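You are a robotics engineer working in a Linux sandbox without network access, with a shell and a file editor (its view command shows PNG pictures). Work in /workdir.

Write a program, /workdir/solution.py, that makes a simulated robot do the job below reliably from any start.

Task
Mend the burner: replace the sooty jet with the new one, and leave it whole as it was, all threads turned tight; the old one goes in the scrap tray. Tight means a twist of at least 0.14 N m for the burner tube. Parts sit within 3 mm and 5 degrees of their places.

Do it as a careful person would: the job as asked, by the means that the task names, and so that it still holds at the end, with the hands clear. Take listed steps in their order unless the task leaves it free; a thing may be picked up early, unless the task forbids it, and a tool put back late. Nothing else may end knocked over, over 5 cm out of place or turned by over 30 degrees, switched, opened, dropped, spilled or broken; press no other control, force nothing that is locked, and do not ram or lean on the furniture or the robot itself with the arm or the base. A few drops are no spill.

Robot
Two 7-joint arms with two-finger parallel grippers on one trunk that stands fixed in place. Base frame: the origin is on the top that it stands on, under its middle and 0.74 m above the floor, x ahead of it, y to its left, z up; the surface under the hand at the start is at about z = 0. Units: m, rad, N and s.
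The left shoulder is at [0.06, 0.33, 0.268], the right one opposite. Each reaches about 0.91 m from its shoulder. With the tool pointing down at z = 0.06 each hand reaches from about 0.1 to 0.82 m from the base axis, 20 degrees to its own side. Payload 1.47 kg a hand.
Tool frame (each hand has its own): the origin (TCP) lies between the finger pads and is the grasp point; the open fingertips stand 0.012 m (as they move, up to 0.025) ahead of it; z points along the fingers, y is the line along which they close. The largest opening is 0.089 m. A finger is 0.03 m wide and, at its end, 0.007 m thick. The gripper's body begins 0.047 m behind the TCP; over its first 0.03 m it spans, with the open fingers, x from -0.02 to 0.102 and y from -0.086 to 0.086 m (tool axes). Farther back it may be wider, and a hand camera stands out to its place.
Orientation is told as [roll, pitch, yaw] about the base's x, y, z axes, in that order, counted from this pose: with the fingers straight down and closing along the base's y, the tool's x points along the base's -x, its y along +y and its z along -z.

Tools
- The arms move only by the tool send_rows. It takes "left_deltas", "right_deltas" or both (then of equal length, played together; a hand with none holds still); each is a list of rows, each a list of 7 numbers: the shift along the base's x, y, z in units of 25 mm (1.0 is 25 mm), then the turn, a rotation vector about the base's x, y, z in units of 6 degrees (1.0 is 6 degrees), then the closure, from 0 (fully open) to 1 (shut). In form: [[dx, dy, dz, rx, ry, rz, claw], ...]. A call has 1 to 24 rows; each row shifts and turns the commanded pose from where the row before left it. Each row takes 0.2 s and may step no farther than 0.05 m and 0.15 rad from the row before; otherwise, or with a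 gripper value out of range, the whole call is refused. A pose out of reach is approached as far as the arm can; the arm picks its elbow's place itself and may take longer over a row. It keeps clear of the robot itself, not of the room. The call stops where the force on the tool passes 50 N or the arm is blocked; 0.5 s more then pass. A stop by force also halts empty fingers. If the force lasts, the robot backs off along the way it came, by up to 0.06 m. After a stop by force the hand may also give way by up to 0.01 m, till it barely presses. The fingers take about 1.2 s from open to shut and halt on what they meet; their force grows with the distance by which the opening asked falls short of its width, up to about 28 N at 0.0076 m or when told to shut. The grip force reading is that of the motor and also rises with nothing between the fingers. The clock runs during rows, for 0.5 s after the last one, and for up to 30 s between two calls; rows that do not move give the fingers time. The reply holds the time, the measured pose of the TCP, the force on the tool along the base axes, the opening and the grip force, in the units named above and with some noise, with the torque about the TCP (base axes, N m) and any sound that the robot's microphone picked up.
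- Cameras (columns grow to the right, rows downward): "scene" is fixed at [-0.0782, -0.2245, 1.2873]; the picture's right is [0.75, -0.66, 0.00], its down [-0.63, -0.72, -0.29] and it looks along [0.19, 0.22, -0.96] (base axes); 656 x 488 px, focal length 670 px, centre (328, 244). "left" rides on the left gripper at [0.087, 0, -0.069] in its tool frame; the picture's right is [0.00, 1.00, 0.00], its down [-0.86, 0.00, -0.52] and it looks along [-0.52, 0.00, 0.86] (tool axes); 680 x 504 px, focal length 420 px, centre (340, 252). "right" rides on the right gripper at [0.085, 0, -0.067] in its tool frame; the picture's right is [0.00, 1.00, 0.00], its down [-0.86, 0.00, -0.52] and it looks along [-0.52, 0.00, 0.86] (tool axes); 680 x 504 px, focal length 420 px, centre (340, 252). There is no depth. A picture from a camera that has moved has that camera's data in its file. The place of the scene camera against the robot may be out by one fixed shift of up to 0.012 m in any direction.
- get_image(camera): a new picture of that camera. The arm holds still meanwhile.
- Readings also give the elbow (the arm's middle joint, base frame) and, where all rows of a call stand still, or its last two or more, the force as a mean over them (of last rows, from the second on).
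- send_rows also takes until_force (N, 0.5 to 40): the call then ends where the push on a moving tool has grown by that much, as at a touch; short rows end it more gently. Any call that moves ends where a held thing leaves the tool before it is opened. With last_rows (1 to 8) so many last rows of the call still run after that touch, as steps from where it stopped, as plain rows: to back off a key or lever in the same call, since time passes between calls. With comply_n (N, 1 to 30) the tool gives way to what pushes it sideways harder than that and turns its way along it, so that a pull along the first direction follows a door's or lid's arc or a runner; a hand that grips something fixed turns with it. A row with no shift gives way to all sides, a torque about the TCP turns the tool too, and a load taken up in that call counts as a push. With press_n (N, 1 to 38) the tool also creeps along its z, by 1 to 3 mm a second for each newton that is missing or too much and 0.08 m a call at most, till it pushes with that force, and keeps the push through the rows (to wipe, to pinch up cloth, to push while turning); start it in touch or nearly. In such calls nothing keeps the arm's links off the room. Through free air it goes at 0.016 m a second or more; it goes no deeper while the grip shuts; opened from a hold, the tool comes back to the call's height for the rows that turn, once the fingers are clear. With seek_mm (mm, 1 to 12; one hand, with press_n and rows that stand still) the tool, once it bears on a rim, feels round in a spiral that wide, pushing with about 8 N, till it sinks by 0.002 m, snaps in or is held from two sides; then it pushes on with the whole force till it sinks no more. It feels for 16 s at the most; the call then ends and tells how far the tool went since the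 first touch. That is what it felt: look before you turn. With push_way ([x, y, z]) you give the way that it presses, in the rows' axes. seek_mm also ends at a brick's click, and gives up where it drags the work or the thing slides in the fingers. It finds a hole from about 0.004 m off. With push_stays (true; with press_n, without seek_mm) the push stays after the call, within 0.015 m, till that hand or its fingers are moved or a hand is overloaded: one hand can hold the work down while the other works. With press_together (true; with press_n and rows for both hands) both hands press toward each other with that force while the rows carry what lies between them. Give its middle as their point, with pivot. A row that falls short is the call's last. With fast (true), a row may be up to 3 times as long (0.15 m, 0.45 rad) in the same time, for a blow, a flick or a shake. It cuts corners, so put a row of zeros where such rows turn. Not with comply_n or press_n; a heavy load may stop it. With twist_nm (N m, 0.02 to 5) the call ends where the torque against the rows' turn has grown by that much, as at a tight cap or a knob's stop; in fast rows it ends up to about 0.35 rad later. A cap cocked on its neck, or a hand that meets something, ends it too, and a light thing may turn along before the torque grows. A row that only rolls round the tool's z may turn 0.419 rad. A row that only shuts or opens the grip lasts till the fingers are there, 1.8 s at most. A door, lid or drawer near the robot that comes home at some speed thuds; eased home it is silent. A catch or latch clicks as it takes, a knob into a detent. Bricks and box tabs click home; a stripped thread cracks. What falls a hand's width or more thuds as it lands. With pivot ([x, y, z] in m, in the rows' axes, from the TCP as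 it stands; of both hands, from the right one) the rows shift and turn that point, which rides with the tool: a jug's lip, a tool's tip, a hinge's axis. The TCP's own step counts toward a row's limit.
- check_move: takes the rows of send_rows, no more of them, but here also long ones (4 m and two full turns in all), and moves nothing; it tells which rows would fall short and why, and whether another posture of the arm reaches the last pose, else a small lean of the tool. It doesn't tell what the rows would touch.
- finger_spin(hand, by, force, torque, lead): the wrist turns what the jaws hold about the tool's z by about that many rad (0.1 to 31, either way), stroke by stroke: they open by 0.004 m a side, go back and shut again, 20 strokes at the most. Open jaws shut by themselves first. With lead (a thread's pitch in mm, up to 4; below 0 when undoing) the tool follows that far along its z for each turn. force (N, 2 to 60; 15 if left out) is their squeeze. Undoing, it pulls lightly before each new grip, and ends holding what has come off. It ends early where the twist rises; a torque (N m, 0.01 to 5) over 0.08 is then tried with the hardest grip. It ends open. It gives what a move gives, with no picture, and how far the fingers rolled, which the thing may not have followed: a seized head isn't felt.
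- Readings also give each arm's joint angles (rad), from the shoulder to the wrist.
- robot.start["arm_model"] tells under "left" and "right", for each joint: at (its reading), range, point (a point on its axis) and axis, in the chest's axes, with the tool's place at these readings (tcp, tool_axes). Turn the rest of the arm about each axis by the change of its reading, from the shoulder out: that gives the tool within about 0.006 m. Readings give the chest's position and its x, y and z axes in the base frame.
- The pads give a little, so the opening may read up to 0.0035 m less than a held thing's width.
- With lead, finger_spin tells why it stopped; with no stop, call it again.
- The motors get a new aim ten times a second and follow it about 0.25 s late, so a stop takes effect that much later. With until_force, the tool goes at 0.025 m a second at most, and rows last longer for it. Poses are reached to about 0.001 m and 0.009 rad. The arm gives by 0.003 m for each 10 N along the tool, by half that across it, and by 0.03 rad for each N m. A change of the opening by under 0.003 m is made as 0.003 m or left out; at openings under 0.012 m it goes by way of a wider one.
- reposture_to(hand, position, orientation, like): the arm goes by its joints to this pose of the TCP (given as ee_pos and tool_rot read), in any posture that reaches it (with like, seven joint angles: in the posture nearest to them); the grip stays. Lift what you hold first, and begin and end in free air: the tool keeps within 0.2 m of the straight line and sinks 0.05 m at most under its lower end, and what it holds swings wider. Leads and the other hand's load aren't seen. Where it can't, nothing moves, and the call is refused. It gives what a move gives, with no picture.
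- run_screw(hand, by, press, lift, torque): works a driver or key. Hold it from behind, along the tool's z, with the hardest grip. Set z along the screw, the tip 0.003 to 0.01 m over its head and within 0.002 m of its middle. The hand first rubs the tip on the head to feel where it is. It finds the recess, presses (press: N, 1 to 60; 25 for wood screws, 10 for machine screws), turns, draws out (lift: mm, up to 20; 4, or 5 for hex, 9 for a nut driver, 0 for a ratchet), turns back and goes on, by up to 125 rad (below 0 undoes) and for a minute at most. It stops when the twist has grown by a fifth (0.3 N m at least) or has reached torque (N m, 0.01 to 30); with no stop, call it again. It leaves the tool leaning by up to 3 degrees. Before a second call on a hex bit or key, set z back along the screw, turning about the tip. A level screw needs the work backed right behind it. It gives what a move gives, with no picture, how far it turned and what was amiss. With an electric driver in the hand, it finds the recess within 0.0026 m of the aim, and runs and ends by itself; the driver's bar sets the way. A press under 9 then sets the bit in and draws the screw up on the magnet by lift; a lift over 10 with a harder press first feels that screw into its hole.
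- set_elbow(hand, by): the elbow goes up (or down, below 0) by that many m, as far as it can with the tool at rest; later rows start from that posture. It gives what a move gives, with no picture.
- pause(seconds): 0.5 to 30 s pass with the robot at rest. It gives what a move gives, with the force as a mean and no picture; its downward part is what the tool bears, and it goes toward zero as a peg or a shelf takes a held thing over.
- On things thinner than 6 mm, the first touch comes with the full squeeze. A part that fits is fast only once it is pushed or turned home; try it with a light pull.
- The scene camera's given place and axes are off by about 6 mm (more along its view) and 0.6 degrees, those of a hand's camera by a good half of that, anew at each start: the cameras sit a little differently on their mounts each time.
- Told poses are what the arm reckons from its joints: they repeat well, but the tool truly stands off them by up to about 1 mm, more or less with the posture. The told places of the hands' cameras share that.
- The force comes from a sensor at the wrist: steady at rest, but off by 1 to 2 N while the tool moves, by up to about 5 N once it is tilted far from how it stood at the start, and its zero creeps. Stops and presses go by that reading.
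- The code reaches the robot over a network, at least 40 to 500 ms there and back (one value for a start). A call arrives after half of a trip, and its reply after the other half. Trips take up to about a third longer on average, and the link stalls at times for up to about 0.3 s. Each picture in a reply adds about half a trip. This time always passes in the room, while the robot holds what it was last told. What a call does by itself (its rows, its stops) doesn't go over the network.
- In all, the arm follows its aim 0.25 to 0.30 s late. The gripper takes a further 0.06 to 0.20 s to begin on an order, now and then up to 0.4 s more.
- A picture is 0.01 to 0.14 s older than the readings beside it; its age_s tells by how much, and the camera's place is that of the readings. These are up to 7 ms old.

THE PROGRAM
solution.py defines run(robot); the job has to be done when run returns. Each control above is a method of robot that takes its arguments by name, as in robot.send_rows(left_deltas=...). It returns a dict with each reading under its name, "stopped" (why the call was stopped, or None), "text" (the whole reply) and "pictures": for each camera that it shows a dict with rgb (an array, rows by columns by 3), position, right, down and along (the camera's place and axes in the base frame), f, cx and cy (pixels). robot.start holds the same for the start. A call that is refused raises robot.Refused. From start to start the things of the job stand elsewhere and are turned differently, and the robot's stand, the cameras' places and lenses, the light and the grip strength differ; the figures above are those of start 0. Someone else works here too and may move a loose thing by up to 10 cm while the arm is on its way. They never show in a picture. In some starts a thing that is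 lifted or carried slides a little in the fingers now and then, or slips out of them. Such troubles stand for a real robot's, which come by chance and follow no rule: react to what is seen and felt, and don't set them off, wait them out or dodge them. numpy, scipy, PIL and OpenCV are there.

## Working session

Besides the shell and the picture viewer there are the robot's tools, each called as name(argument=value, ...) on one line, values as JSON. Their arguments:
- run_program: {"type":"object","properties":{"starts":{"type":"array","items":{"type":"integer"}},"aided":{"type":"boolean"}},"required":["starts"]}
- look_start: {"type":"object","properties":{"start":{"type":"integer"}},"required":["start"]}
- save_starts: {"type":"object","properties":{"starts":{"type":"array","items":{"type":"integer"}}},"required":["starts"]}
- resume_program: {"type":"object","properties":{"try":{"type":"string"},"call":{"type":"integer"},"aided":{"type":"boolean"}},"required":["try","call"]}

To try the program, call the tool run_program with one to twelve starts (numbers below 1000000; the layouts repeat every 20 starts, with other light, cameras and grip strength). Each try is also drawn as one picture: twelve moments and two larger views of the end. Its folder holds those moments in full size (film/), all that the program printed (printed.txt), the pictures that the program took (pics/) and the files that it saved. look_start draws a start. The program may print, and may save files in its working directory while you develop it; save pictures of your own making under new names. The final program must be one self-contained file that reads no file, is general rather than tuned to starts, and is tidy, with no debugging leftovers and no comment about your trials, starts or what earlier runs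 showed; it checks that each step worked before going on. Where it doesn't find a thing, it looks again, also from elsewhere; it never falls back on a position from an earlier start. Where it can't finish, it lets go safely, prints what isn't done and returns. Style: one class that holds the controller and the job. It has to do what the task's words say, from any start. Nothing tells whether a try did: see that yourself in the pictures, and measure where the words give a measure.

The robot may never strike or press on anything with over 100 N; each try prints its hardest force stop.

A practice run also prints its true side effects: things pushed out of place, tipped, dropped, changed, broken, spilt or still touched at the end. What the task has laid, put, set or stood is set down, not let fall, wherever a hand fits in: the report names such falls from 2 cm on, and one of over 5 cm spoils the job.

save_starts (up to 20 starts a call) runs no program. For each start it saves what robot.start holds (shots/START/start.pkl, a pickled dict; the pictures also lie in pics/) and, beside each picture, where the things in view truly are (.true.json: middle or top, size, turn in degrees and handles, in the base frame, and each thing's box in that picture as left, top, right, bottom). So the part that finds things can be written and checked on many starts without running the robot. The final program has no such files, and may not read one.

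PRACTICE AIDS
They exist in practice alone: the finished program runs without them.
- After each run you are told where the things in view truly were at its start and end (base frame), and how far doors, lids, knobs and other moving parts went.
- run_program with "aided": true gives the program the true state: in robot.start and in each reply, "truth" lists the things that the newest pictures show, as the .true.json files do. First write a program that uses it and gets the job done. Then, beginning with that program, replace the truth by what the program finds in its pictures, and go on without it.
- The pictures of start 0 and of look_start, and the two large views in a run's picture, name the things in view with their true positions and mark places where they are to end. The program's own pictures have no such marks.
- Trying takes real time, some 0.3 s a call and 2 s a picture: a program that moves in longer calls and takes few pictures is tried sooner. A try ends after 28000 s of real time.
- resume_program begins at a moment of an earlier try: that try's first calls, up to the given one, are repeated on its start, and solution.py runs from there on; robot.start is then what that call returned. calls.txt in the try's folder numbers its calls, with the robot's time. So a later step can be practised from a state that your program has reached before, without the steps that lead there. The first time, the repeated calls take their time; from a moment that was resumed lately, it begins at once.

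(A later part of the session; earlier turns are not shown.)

```bash
cd /workdir; wc -l src/*; cat src/a_geom.py src/b_vis.py
```

```text
  258 src/a_geom.py
  150 src/b_vis.py
   94 src/c_room.py
  154 src/d_find.py
  953 src/e_job.py
 1609 total
"""Mend the bench burner: take off wind shield and tube, swap the jet, and put it together again.

Lengths are in metres and angles in degrees. The pose of a part is [x, y, z, heading, pitch]: its
middle, and the direction from its foot to its top (pitch 90 stands, 0 lies, -90 is upside down).
The pose of a hand is [x, y, z, yaw, tilt]: with a positive tilt it leans toward its yaw and
carries its camera on top.
"""
import contextlib
import functools
import itertools

import cv2
import numpy as np
from scipy import ndimage
from scipy.optimize import least_squares
from scipy.spatial import cKDTree
from scipy.spatial.transform import Rotation

UP = np.array([0.0, 0.0, 1.0])
POINTING_DOWN = np.diag([-1.0, 1.0, -1.0])
FULL_OPENING = 0.0888
CAMERA = np.array([0.086, 0.0, -0.069])
SHOULDERS = {"left": np.array([0.06, 0.33]), "right": np.array([0.06, -0.33])}
UPPER_ARM, FOREARM, WRIST_RADIUS = 0.298, 0.351, 0.05


# ---------------------------------------------------------------------------------------------
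# Geometry

def wrap(angle, period=360.0):
    return (angle + period / 2) % period - period / 2


def toward(angle):
    return np.array([np.cos(np.radians(angle)), np.sin(np.radians(angle)), 0.0])


def unit(vector):
    return vector / (np.linalg.norm(vector) + 1e-9)


def bearing(vector):
    return np.degrees(np.arctan2(vector[1], vector[0]))


def apart(a, b):
    """Distance between two places as seen from above."""
    return np.hypot(a[0] - b[0], a[1] - b[1])


def hand_axes(pose):
    return Rotation.from_euler("yz", [pose[4], pose[3]], degrees=True).as_matrix() @ POINTING_DOWN


def part_axes(pose):
    side = toward(pose[3] + 90)
    axis = toward(pose[3]) * np.cos(np.radians(pose[4])) + UP * np.sin(np.radians(pose[4]))
    return np.column_stack([side, np.cross(axis, side), axis])


def turned(*profile, sides=36):
    """Corners of a convex body with the given (radius, height) profile in millimetres."""
    angles = np.linspace(0, 2 * np.pi, sides, endpoint=False)
    return np.vstack([np.column_stack([r * np.cos(angles), r * np.sin(angles), np.full(sides, z)])
                      for r, z in profile]) / 1000


def rounded_square(half, corner, height):
    centres = itertools.product((corner - half, half - corner), (corner - half, half - corner), [height])
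    return np.vstack([turned((corner, 0), sides=16) + np.array(centre) / 1000 for centre in centres])


JET = [turned((2.9, -15), (3.9, -13.3), (3.9, -5)), turned((6.9, -5), (6.9, 8), sides=6), turned((5.3, 8), (1.8, 15))]

# Every part as convex pieces about its middle.
SHAPES = {
    "burner": [turned((49, -38), (51.7, -36.3), (51.7, -26.7)), turned((38.1, -20.5), (38.1, 16.7), (33, 20)),
               turned((25.2, 25), (25.2, 25.2)), turned((10.7, 27), (10.7, 38))],
    "shield": [turned((27, -51), (27, 47)), turned((26.2, 47)), turned((26.2, -51))],
    "tube": [turned((14.5, -40), (15.5, -38.9), (15.5, -20)), turned((12.2, -20), (12.2, 24)),
             turned((14.1, 24), (14.1, 40.7))],
    "old jet": JET,
    "new jet": JET,
    "tray": [np.vstack([rounded_square(39, 5, -9), rounded_square(40.8, 7.5, 9)]), rounded_square(40, 8.5, 9)],
}
RADIUS = {name: max(np.hypot(*piece[:, :2].T).max() for piece in pieces) for name, pieces in SHAPES.items()}
HALF_LENGTH = {name: -np.vstack(pieces)[:, 2].min() for name, pieces in SHAPES.items()}

# Height of each part's middle over the table when it sits in the burner.
SEAT = {"shield": 0.109, "tube": 0.104, "old jet": 0.081, "new jet": 0.081}
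PARTS_BENEATH = {"shield": 2, "tube": 1, "old jet": 0, "new jet": 0}
THREAD_PITCH, THREAD_TURN = 0.0015, 1080

# For each part: the opening that clears it, the widths it may read in the fingers, how far the
# fingertips reach down a standing part, and how far off its middle a slanted hand takes a lying one.
JET_HANDLING = {"opening": 0.028, "widths": (0.009, 0.0155), "depth": 0.016, "toward top": 0.002}
HANDLING = {
    "shield": {"opening": 0.080, "widths": (0.049, 0.058), "depth": 0.046, "toward top": 0.022},
    "tube": {"opening": 0.046, "widths": (0.020, 0.034), "depth": 0.026, "toward top": 0.026},
    "old jet": JET_HANDLING,
    "new jet": JET_HANDLING,
}
JET_EXCESS = 0.017  # by which a jet is longer than it is wide


def placed(name, pose):
    axes = part_axes(pose)
    return [piece @ axes.T + pose[:3] for piece in SHAPES[name]]


def lies(pose):
    return abs(wrap(pose[4], 180)) < 45


def standing(name, place, heading=0.0):
    return np.array([place[0], place[1], HALF_LENGTH[name], heading, 90.0])


def seated(name, burner):
    return np.array([burner[0], burner[1], SEAT[name], 0.0, 90.0])


def box(x0, x1, y0, y1, z0, z1, spacing=np.inf):
    """Points that fill a box; only its corners if no spacing is given."""
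    lines = [np.linspace(a, b, max(2, int(abs(b - a) / spacing) + 2)) for a, b in ((x0, x1), (y0, y1), (z0, z1))]
    return np.array(list(itertools.product(*lines)))


def fingertip_reach(opening):
    """How far the fingertips stand ahead of the TCP; they swing on links 55 mm long."""
    return np.sqrt(0.055 ** 2 - (opening / 2 - 0.0089) ** 2) - 0.030


def finger_pieces(opening, margin=0.0, spacing=np.inf):
    """The two fingers as boxes in the tool frame."""
    tip, inner, wide = fingertip_reach(opening), opening / 2 - margin, 0.015 + margin
    steps = ((0.007, tip - 0.015, tip + margin), (0.016, tip - 0.038, tip - 0.015), (0.040, -0.06, tip - 0.038))
    return [box(-wide, wide, side * inner, side * (opening / 2 + thick + margin), back, front, spacing)
            for side in (1, -1) for thick, back, front in steps]


@functools.lru_cache
def hand_points(opening):
    """Points that fill fingers, gripper and camera, in the tool frame."""
    knuckle = 0.062 + 0.27 * opening
    return np.vstack(finger_pieces(opening, spacing=0.012) + [
        box(-0.02, 0.02, -knuckle, knuckle, -0.09, -0.047, 0.025),
        box(-0.04, 0.04, -0.06, 0.06, -0.19, -0.065, 0.03),
        box(0.04, 0.11, -0.045, 0.045, -0.10, -0.045, 0.025)])


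def wrist_middles(hand, pose):
    """Middles of the balls that cover the wrist, which stands off the tool's axis toward the raised elbow."""
    shoulder, along = np.append(SHOULDERS[hand], 0.268), hand_axes(pose)[:, 2]
    wrist = flange = pose[:3] - 0.247 * along
    for _ in range(2):
        span = np.linalg.norm(wrist - shoulder)
        outward = unit(wrist - shoulder)
        share = np.clip((UPPER_ARM ** 2 - FOREARM ** 2 + span ** 2) / (2 * span), -UPPER_ARM, UPPER_ARM)
        elbow = shoulder + share * outward + np.sqrt(UPPER_ARM ** 2 - share ** 2) * unit(UP - outward[2] * outward)
        aside = 0.076 * unit(elbow - wrist - (elbow - wrist) @ along * along)
        wrist = flange + aside
    play = 0.45 * np.cross(along, aside)
    return np.array([flange + 0.03 * along, wrist, wrist + 0.08 * unit(elbow - wrist),
                     flange + 0.9 * aside + play, flange + 0.9 * aside - play])


def crowding(pose):
    """By how much wrist and camera come nearer to the robot's own columns than its arms allow."""
    wrist, camera = pose[:3] + np.array([[0, 0, -0.247], CAMERA]) @ hand_axes(pose).T
    columns = [(np.zeros(2), 0.09, 0.08)] + [(shoulder, 0.175, 0.14) for shoulder in SHOULDERS.values()]
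    return sum(max(for_wrist - apart(wrist, column), for_camera - apart(camera, column), 0)
               for column, for_wrist, for_camera in columns)


def neutral_yaw(hand, place):
    """The yaw at which the wrist is in the middle of its range of roll."""
    return bearing(np.asarray(place)[:2] - SHOULDERS[hand]) + 180


def unwound(hand, pose):
    """The same pose, its yaw counted so that the wrist reaches it without passing its stop."""
    neutral = neutral_yaw(hand, pose)
    return np.array([*pose[:3], neutral + wrap(pose[3] - neutral), pose[4]])


def raised(pose, height):
    return np.asarray(pose, float) + [0, 0, height, 0, 0]


def interpolate(corners, step, turn):
    """Poses from the first corner (left out) to the last, at most this step and turn apart."""
    path = []
    for a, b in itertools.pairwise(corners):
        count = int(np.ceil(max(np.linalg.norm((b - a)[:3]) / step, np.linalg.norm((b - a)[3:]) / turn)))
        path += [a + (b - a) * (k + 1) / count for k in range(count)]
    return path or [corners[-1]]


def grasp_pose(name, part, yaw, tilt, shift=0.0):
    """Where the hand grips a standing part by its upper end, or a lying one, shifted toward its top."""
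    axes, tip = hand_axes([0, 0, 0, yaw, tilt]), fingertip_reach(2 * RADIUS[name])
    if not lies(part):
        upward = part_axes(part)[:, 2] * np.sign(part[4])
        place = part[:3] + upward * (HALF_LENGTH[name] - HANDLING[name]["depth"]) - axes[:, 2] * tip
    else:
        slant = np.clip(tilt / 30, -1, 1)
        lowest = (part[:3] + toward(part[3]) * (shift + HANDLING[name]["toward top"] * abs(slant))
                  - UP * min(RADIUS[name] - 0.002, 0.016))
        place = lowest - axes @ [-0.015 * slant, 0, tip]
    return np.array([*place, yaw, tilt])


def crosswise(name, part, yaw):
    """The angle, 0 or 90, by which a jet lies across a hand of this yaw."""
    return 90.0 * ("jet" in name and lies(part) and abs(wrap(part[3] - yaw, 180)) > 60)


def opening_for(name, part, yaw):
    return HANDLING[name]["opening"] + JET_EXCESS * crosswise(name, part, yaw) / 90


def grip_of(name, pose, part):
    """How a part sits in a hand.

    Its middle along the tool's x and z, its pitch with the hand upright, and its heading less the hand's yaw.
    """
    local, axis, across = (part[:3] - pose[:3]) @ hand_axes(pose), part_axes(part)[:, 2], crosswise(name, part, pose[3])
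    pitch = np.degrees(np.arctan2(axis[2], axis @ toward(pose[3] + across)))
    return np.array([local[0], local[2], pitch + pose[4], across])


def carried(pose, grip):
    """The pose of a part that a hand holds."""
    return np.array([*(pose[:3] + hand_axes(pose) @ [grip[0], 0, grip[1]]), pose[3] + grip[3], grip[2] - pose[4]])


def holding(grip, middle, yaw, tilt):
    """The pose of a hand that holds its part's middle at the given point."""
    return np.array([*(middle[:3] - hand_axes([0, 0, 0, yaw, tilt]) @ [grip[0], 0, grip[1]]), yaw, tilt])


def aiming(point, distance, yaw, tilt):
    """The pose of a hand whose camera sees the point a little above the middle of its picture."""
    sight = np.array([-0.62, 0, 0.785])
    return np.array([*(point[:3] - hand_axes([0, 0, 0, yaw, tilt]) @ (CAMERA + distance * sight)), yaw, tilt])


def distance_to_part(points, name, pose):
    """How near the points come to a part, its pieces taken as cylinders."""
    local = (points - pose[:3]) @ part_axes(pose)
    radial, least = np.hypot(local[:, 0], local[:, 1]), np.inf
    for piece in SHAPES[name]:
        beside = radial - np.hypot(piece[:, 0], piece[:, 1]).max()
        beyond = np.maximum(local[:, 2] - piece[:, 2].max(), piece[:, 2].min() - local[:, 2])
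        least = min(least, np.where((beside > 0) & (beyond > 0), np.hypot(beside, beyond),
                                    np.maximum(beside, beyond)).min())
    return least

# ---------------------------------------------------------------------------------------------
# Pictures

def make_view(picture, mount, tool):
    """A camera picture, the place and axes of the tool that carried the camera, and the picture's edges."""
    view = {"told place": np.array(picture["position"], float),
            "told axes": np.array([picture["right"], picture["down"], picture["along"]], float),
            "f": picture["f"], "centre": np.array([picture["cx"], picture["cy"]], float), "tool": tool}
    correct_view(view, mount)
    return with_edges(view, picture["rgb"])


def with_edges(view, rgb):
    rgb = cv2.GaussianBlur(np.asarray(rgb, np.float32), (0, 0), 1.0)
    light = cv2.blur(rgb.mean(2), (41, 41))[..., None] + 15
    slope = [cv2.Sobel(rgb, cv2.CV_32F, dx, 1 - dx, scale=1 / 8) / light for dx in (1, 0)]
    return {**view, "rgb": rgb, "slope": slope, "open": np.ones(rgb.shape[:2], np.uint8)}


def blocked(view, pieces):
    """The view without the pixels that these convex pieces cover."""
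    mask = view["open"].copy()
    for piece in pieces:
        if ((piece - view["place"]) @ view["axes"][2]).min() > 0.01:
            cv2.fillConvexPoly(mask, cv2.convexHull(project(view, piece).astype(np.int32)), 0)
    return {**view, "open": mask}


def correct_view(view, mount):
    """Apply the camera's mounting error: a shift (mm) and a turn (mrad) in its own axes."""
    view["place"] = view["told place"] + mount[:3] @ view["told axes"] / 1000
    view["axes"] = Rotation.from_rotvec(mount[3:] / 1000).as_matrix().T @ view["told axes"]


def project(view, points):
    local = (points - view["place"]) @ view["axes"].T
    return view["centre"] + view["f"] * local[..., :2] / np.maximum(local[..., 2:], 0.01)


def lookup(image, pixels):
    """Values of an image at a 2-d array of pixels; zero outside it."""
    return cv2.remap(image, pixels.astype(np.float32), None, cv2.INTER_LINEAR)


def outline(view, pieces, spacing=4.0):
    """Stations along the visible outlines of the pieces, and their normals in the picture.

    A station is given by two of the pieces' corners and the share of the first; see station_points.
    """
    firsts = np.cumsum([0] + [len(piece) for piece in pieces])
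    stations, normals, nearer = [], [], []
    for index in np.argsort([np.linalg.norm(piece.mean(0) - view["place"]) for piece in pieces]):
        pixels = project(view, pieces[index])
        hull = cv2.convexHull(pixels.astype(np.float32), returnPoints=False)[:, 0]
        following = np.roll(hull, -1)
        sides = pixels[following] - pixels[hull]
        lengths = np.linalg.norm(sides, axis=1) + 1e-9
        outward = sides[:, ::-1] * [1, -1] / lengths[:, None]
        ends = np.cumsum(lengths)
        run = np.linspace(0, ends[-1], int(np.clip(ends[-1] / spacing, 16, 150)), endpoint=False)
        side = np.searchsorted(ends, run, side="right")
        share = (ends[side] - run) / lengths[side]
        at = pixels[following[side]] - share[:, None] * sides[side]
        seen = lookup(view["open"], at[None])[0] > 0
        for other_normals, other_offsets in nearer:
            seen &= (at @ other_normals.T - other_offsets).max(1) > 1.0
        nearer.append((outward, (outward * pixels[hull]).sum(1)))
        stations.append(np.column_stack([hull[side] + firsts[index], following[side] + firsts[index], share])[seen])
        normals.append(outward[side][seen])
    return np.vstack(stations), np.vstack(normals)


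def station_points(stations, pieces):
    corners, share = np.vstack(pieces), stations[:, 2:]
    return corners[stations[:, 0].astype(int)] * share + corners[stations[:, 1].astype(int)] * (1 - share)


def edge_strength(view, pixels, normals):
    """How strongly the picture changes across, rather than along, the outline (points x trials)."""
    gx, gy = (lookup(slope, pixels) for slope in view["slope"])
    nx, ny = normals[:, None, :1], normals[:, None, 1:]
    across, along = gx * nx + gy * ny, gy * nx - gx * ny
    return np.sqrt((across ** 2).mean(2)) - 0.8 * np.sqrt((along ** 2).mean(2))


def nearest_edges(view, points, normals, reach):
    """For each outline point the offset (px) to the likeliest edge along its normal, and a weight."""
    steps = np.arange(-reach - 1, reach + 1.5, 1.0)
    pixels = project(view, points)[:, None] + steps[:, None] * normals[:, None]
    strength = edge_strength(view, pixels, normals)
    before, here, after = strength[:, :-2], strength[:, 1:-1], strength[:, 2:]
    merit = np.where((here >= before) & (here > after), np.clip((here - 0.008) / 0.03, 0, 1), 0)
    rows = np.arange(len(points))
    best = (merit * np.abs(here) ** 0.25 * np.exp(-(steps[1:-1] / reach) ** 2)).argmax(1)
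    bend = (before - 2 * here + after)[rows, best]
    fine = np.clip(0.5 * (before - after)[rows, best] / np.minimum(bend, -1e-6), -0.5, 0.5)
    return steps[1:-1][best] + fine, merit[rows, best]


def fit(views, model, start, scales, reaches=(6, 4, 3, 2)):
    """Adjust the values that model(values) turns into pieces until their outlines lie on edges.

    scales: how far each value may plausibly be off. Returns the values and the share of the
    outline that found an edge.
    """
    start, scales = np.array(start, float), np.array(scales, float)
    spread = np.diag(scales)[scales > 0]
    steps, quality = np.zeros(len(spread)), 0.0
    for reach in reaches:
        pieces = model(start + steps @ spread)
        targets, matched = [], []
        for view in views:
            stations, normals = outline(view, pieces)
            if len(stations) >= 8:
                points = station_points(stations, pieces)
                offsets, weights = nearest_edges(view, points, normals, reach)
                goals = (project(view, points) * normals).sum(1) + offsets
                targets.append((view, stations, normals, goals, weights))
                matched.append(weights * np.exp(-(offsets / 1.5) ** 2))
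        if not targets:
            return start, 0.0
        quality = np.concatenate(matched).sum() / (sum(map(len, matched)) + 8)

        def misfit(trial):
            moved = model(start + trial @ spread)
            gaps = np.concatenate([weights * ((project(view, station_points(stations, moved)) * normals).sum(1) - goals)
                                   for view, stations, normals, goals, weights in targets])
            return np.concatenate([gaps / np.sqrt(np.hypot(1, 3 * gaps / reach)), trial])

        steps = least_squares(misfit, steps, max_nfev=5).x
    return start + steps @ spread, quality


def level_shifts(span, step):
    line = np.arange(-span, span + step / 2, step)
    return np.array([[x, y, 0] for x in line for y in line])


def best_shift(views, pieces, shifts):
    """The shift at which the outline of the pieces meets most edges, and their share."""
    total, count = np.zeros(len(shifts)), 10.0
    for view in views:
        stations, normals = outline(view, pieces, spacing=6.0)
        if len(stations):
            points = station_points(stations, pieces)
            strength = edge_strength(view, project(view, points[:, None] + shifts), normals)
            total += np.clip(strength / 0.03, 0, 1).sum(0)
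            count += len(points)
    return shifts[total.argmax()], total.max() / count
```

```bash
cd /workdir; cat src/c_room.py
```

```text
# ---------------------------------------------------------------------------------------------
# The table and what stands on it

CELL = 0.005
ROOM_CORNER = np.array([-0.10, -0.45, 0.0])
ROOM_CELLS = np.stack(np.meshgrid(np.arange(170), np.arange(200), [0], indexing="ij"), -1)[:, :, 0]
GROUND = ROOM_CORNER + CELL * ROOM_CELLS
LEVELS = 60

# Hue, its spread, and least saturation of the parts that have a colour.
COLOURS = {"burner": (3, 14, 0.35), "tray": (127, 25, 0.2), "new jet": (42, 10, 0.3), "tube": (42, 10, 0.3)}


def table_colour(views):
    return np.median(np.vstack([view["rgb"][::8, ::8][view["open"][::8, ::8] > 0] for view in views]), axis=0)


def colour_mask(view, grey, name):
    hue, spread, least = COLOURS[name]
    hsv = cv2.cvtColor((view["rgb"] / grey).astype(np.float32), cv2.COLOR_RGB2HSV)
    return (np.clip(2 - 2 * np.abs(wrap(hsv[..., 0] - hue)) / spread, 0, 1)
            * np.clip((hsv[..., 1] - least) / 0.15, 0, 1) * (hsv[..., 2] > 0.25) * view["open"])


def smooth_regions(view, grey):
    """The smooth regions of a picture that have the table's colour, each with its own number."""
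    rough = np.sqrt(sum(cv2.GaussianBlur(slope, (0, 0), 1.0).mean(2) ** 2 for slope in view["slope"]))
    hsv = cv2.cvtColor((view["rgb"] / grey).astype(np.float32), cv2.COLOR_RGB2HSV)
    smooth = (rough < 0.013) & (cv2.blur(hsv[..., 1], (5, 5)) < 0.2) & (view["open"] > 0)
    labels, _ = ndimage.label(ndimage.binary_erosion(smooth, iterations=3))
    kept = [label for label in np.flatnonzero(np.bincount(labels.ravel()) > 0.004 * labels.size)
            if 0.6 < np.median(hsv[..., 2][labels == label]) < 1.3]
    return labels * np.isin(labels, kept)


def bare_table(view, regions, known):
    """The pixels that show bare table: the wide regions, and small ones in front of ground known to be bare."""
    in_front = lookup(regions.astype(np.float32), project(view, GROUND))
    table = [label for label in np.unique(regions)[1:] if (regions == label).mean() > 0.08
             or known[in_front == label].sum() > 0.97 * (in_front == label).sum()]
    return ndimage.binary_dilation(np.isin(regions, table), iterations=5).astype(np.uint8)


def carve_heights(views, grey):
    """For each cell of the table the height up to which no picture has shown it to be empty."""
    regions = [smooth_regions(view, grey) for view in views]
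    heights = np.full(GROUND.shape[:2], LEVELS * CELL)
    for levels in ([0], CELL * np.arange(LEVELS)[::-1]):
        tables = [bare_table(view, found, heights == 0) for view, found in zip(views, regions)]
        for level in levels:
            empty = sum(lookup(table, project(view, GROUND + level * UP)) for view, table in zip(views, tables))
            heights[empty > 0] = level
    return heights


def footprints(parts):
    """The cells of the table that the parts cover, with their shadows."""
    cells = np.zeros(GROUND.shape[:2], np.uint8)
    for name, pose in parts.items():
        corners = (np.vstack(placed(name, pose)) - ROOM_CORNER)[:, [1, 0]] / CELL
        cv2.fillConvexPoly(cells, cv2.convexHull(np.round(corners).astype(np.int32)), 1)
    return ndimage.binary_dilation(cells, np.ones((3, 3)), iterations=2)


def add_robot_stand(heights):
    """Enter the robot's trunk, which hides what is close round it, and the feet of its arms."""
    x, y = GROUND[..., 0], GROUND[..., 1]
    heights[(x < 0.075) & (np.abs(y) < 0.085)] = 0
    heights[np.hypot(x, y) < 0.05] = 0.045
    heights[(x < 0.035) & (np.abs(y) < 0.026)] = 0.13
    for shoulder in SHOULDERS.values():
        foot = np.hypot(x - shoulder[0], y - shoulder[1]) < 0.075
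        heights[foot] = np.maximum(heights[foot], 0.03)


def peaks(score, count, least):
    """Places of the highest local maxima of a map over the table."""
    tops = np.argwhere((score == ndimage.maximum_filter(score, 7)) & (score > least))
    return [GROUND[i, j] for i, j in sorted(tops, key=lambda top: -score[tuple(top)])[:count]]


def blob_map(views, masks, height, radius):
    """How well the pictures agree that a masked blob of this radius is at each place and height."""
    total, seen = 0.0, 0.0
    for view, mask in zip(views, masks):
        pixels = project(view, GROUND + height * UP)
        size = radius * view["f"] / (view["place"][2] - height)
        small = cv2.resize(mask.astype(np.float32), None, fx=0.5, fy=0.5, interpolation=cv2.INTER_AREA)
        blob = cv2.GaussianBlur(small, (0, 0), size / 3) - cv2.GaussianBlur(small, (0, 0), size)
        visible = lookup(view["open"], pixels)
        total, seen = total + np.sqrt(np.maximum(lookup(blob, pixels / 2), 0)) * visible, seen + visible
    return total / (seen + 0.5)
```

```bash
cd /workdir; cat src/d_find.py
```

```text
# ---------------------------------------------------------------------------------------------
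# Recognising the parts

# Shield and tube have air holes near the foot: the radius of that band and where it begins and ends (mm).
AIR_HOLES = {"shield": (27.4, -42, -16), "tube": (12.2, -19, -5)}
FINGERTIPS_IN_CAMERA = np.array([0.0, 0.02, 0.107])


def burner_pieces(place, top):
    """The pieces of the burner that the outermost part on it leaves to be seen."""
    return placed("burner", standing("burner", place))[:{"shield": 2, "tube": 3}.get(top, 4)]


def whole_burner(place):
    return burner_pieces(place, "shield") + placed("shield", seated("shield", place))


def match_burner(views, guess, top, span):
    """The burner's pose within the span round the guess, and how well it fits."""
    if top:
        cover = [np.vstack([piece, piece + 0.006 * UP]) for piece in placed(top, seated(top, guess))]
        views = [blocked(view, cover) for view in views]
    shift, _ = best_shift(views, burner_pieces(guess, top), level_shifts(span, max(0.001, span / 16)))
    return fit(views, lambda values: burner_pieces(values, top), guess + [*shift, 0, 0], [0.003, 0.003, 0, 0, 0])


def mount_from_fingertips(views):
    """The camera's mounting error as far as the wide open fingertips tell it."""
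    median = np.median([view["rgb"] for view in views], axis=0).mean(2, keepdims=True).repeat(3, 2)
    view = with_edges(views[0], np.clip(median, 0.4 * np.median(median), 0.8 * np.median(median)))
    place, axes = view["tool"]
    tips = [box(-0.0147, 0.0147, side * 0.0446, side * 0.0523, -0.0046, 0.0104) @ axes.T + place for side in (1, -1)]
    correct_view(view, np.zeros(6))
    shifts = box(-0.012, 0.012, -0.012, 0.012, -0.018, 0.018, spacing=0.0012) @ view["axes"]
    shift = -1000 * view["axes"] @ best_shift([view], tips, shifts)[0]

    def model(mount):
        correct_view(view, mount)
        return tips

    return fit([view], model, [*shift, 0, 0, 0], [2, 2, 2, 0, 0, 6], (8, 6, 4, 3, 2))[0]


def calibrate(views, place, mount):
    """Fit the whole burner's place, and the camera's turn about the fingertips, to views from all round."""
    views = [dict(view) for view in views if len(outline(view, whole_burner(place))[0]) > 60]

    def turned_mount(values):
        turn = np.array([*values[2:], 0])
        return mount + [*np.cross(FINGERTIPS_IN_CAMERA, turn), *turn]

    def model(values):
        for view in views:
            correct_view(view, turned_mount(values))
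        return whole_burner(values)

    shift, _ = best_shift(views, model([*place[:2], 0, 0]), level_shifts(0.024, 0.0015))
    values, quality = fit(views, model, [*(place[:2] + shift[:2]), 0, 0], [0.003, 0.003, 5, 5], (8, 6, 4, 3, 2, 2))
    return standing("burner", values), turned_mount(values), quality


def rest_poses(name, place, floor=0.0):
    """The ways in which a part may have come to rest at a place."""
    if name == "burner":
        return [standing(name, place)]
    if name == "tray":
        return [standing(name, place, heading) for heading in range(0, 90, 10)]
    height = floor + (0.006 if "jet" in name else RADIUS[name])
    return [np.array([place[0], place[1], height, heading, 0.0]) for heading in range(0, 360, 15)] + [
        raised(standing(name, place), floor)]


def askew_poses(name, burner):
    """The ways in which a part may have come to rest on the burner without being in its seat."""
    seat = seated(name, burner)
    if name == "shield":
        return [raised(seat, 0.005)] + [seat + [*(0.00045 * lean * toward(side) + 0.004 * UP), side, -lean]
                                        for side in range(0, 360, 30) for lean in (6, 12)]
    if name == "tube":
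        return []
    return [np.array([*(seat[:2] + 0.018 * toward(side)[:2]), 0.069, side + turn, 0.0])
            for side in range(0, 360, 20) for turn in (60, 90, 120, -60, -90, -120)]


def match(views, name, guesses, span):
    """The best fitting pose within the span round the guesses, and how well it fits."""
    shifts, rough = level_shifts(span, max(0.001, span / 16)), []
    for guess in guesses:
        shift, share = best_shift(views, placed(name, guess), shifts)
        rough.append((share, guess + [*shift, 0, 0]))
    fits = []
    for _, pose in sorted(rough, key=lambda entry: -entry[0])[:4]:
        turns = name == "tray" or lies(pose)
        fits.append(fit(views, lambda values: placed(name, values), pose, [0.003, 0.003, 0, 8 * turns, 0], (4, 3, 2, 2)))
    return max(fits, key=lambda entry: entry[1], default=(None, 0.0))


def brightness(view, points):
    """Relative brightness of the picture at a 2-d array of points, and where they are in view."""
    pixels = project(view, points)
    return np.log(lookup(view["rgb"], pixels).mean(2) + 10), lookup(view["open"], pixels) > 0


def vane_bearing(views, shield):
    """The direction of one of the three vanes in the top of a standing shield."""
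    angles = np.arange(0, 360, 1.5)
    top = shield[:3] + UP * HALF_LENGTH["shield"]
    spokes = np.array([[top + radius * toward(angle) for radius in np.linspace(0.012, 0.024, 7)] for angle in angles])
    across = np.array([0.0022 * toward(angle + 90) for angle in angles])[:, None]
    ridge = np.zeros(len(angles))
    for view in views:
        (left, _), (middle, seen), (right, _) = (brightness(view, spokes + side * across) for side in (-1, 0, 1))
        ridge += (np.clip(middle - np.maximum(left, right), -0.1, 0.4) * seen).mean(1)
    return angles[ndimage.gaussian_filter1d(ridge.reshape(3, -1).sum(0), 1, mode="wrap").argmax()]


def flipped(pose):
    return pose + [0, 0, 0, 180, 0] if lies(pose) else pose * [1, 1, 1, 1, -1]


def brass_share(views, grey, pose):
    """The share of a jet's place in the pictures that has the colour of brass."""
    brass, area = 0.0, 1.0
    for view in views:
        shape = np.zeros_like(view["open"])
        for piece in placed("new jet", pose):
            cv2.fillConvexPoly(shape, cv2.convexHull(np.round(project(view, piece) * 16).astype(np.int32)), 1, shift=4)
        brass, area = brass + (colour_mask(view, grey, "new jet") * shape).sum(), area + (view["open"] * shape).sum()
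    return brass / area


def hole_evidence(views, name, pose):
    """How much the pictures show of air holes where a shield or tube in this pose has them."""
    radius, low, high = AIR_HOLES[name]
    axes = part_axes(pose)
    band = turned(*[(radius, z) for z in np.linspace(low, high, 12)], sides=90).reshape(12, 90, 3)
    points, outward = band @ axes.T + pose[:3], band * [1, 1, 0] @ axes.T * 1000 / radius
    total = 0.0
    for view in views:
        sight = view["place"] - points
        facing = (sight * outward).sum(2) > 0.3 * np.linalg.norm(sight, axis=2)
        light, seen = brightness(view, points)
        total += (np.abs(light - np.median(light, axis=0)) * facing * seen.all(0)).sum()
    return total


def foot_down(views, name, pose):
    """The pose, turned end for end if the pictures show the foot of the part at its other end."""
    ends, evidence = zip(*(match(views, name, [end], 0.003) for end in (pose, flipped(pose))))
    if name in AIR_HOLES:
        evidence = [hole_evidence(views, name, end) for end in ends]
    return ends[int(evidence[1] > (evidence[0] if lies(pose) else 2 * evidence[0] + 1))]
```

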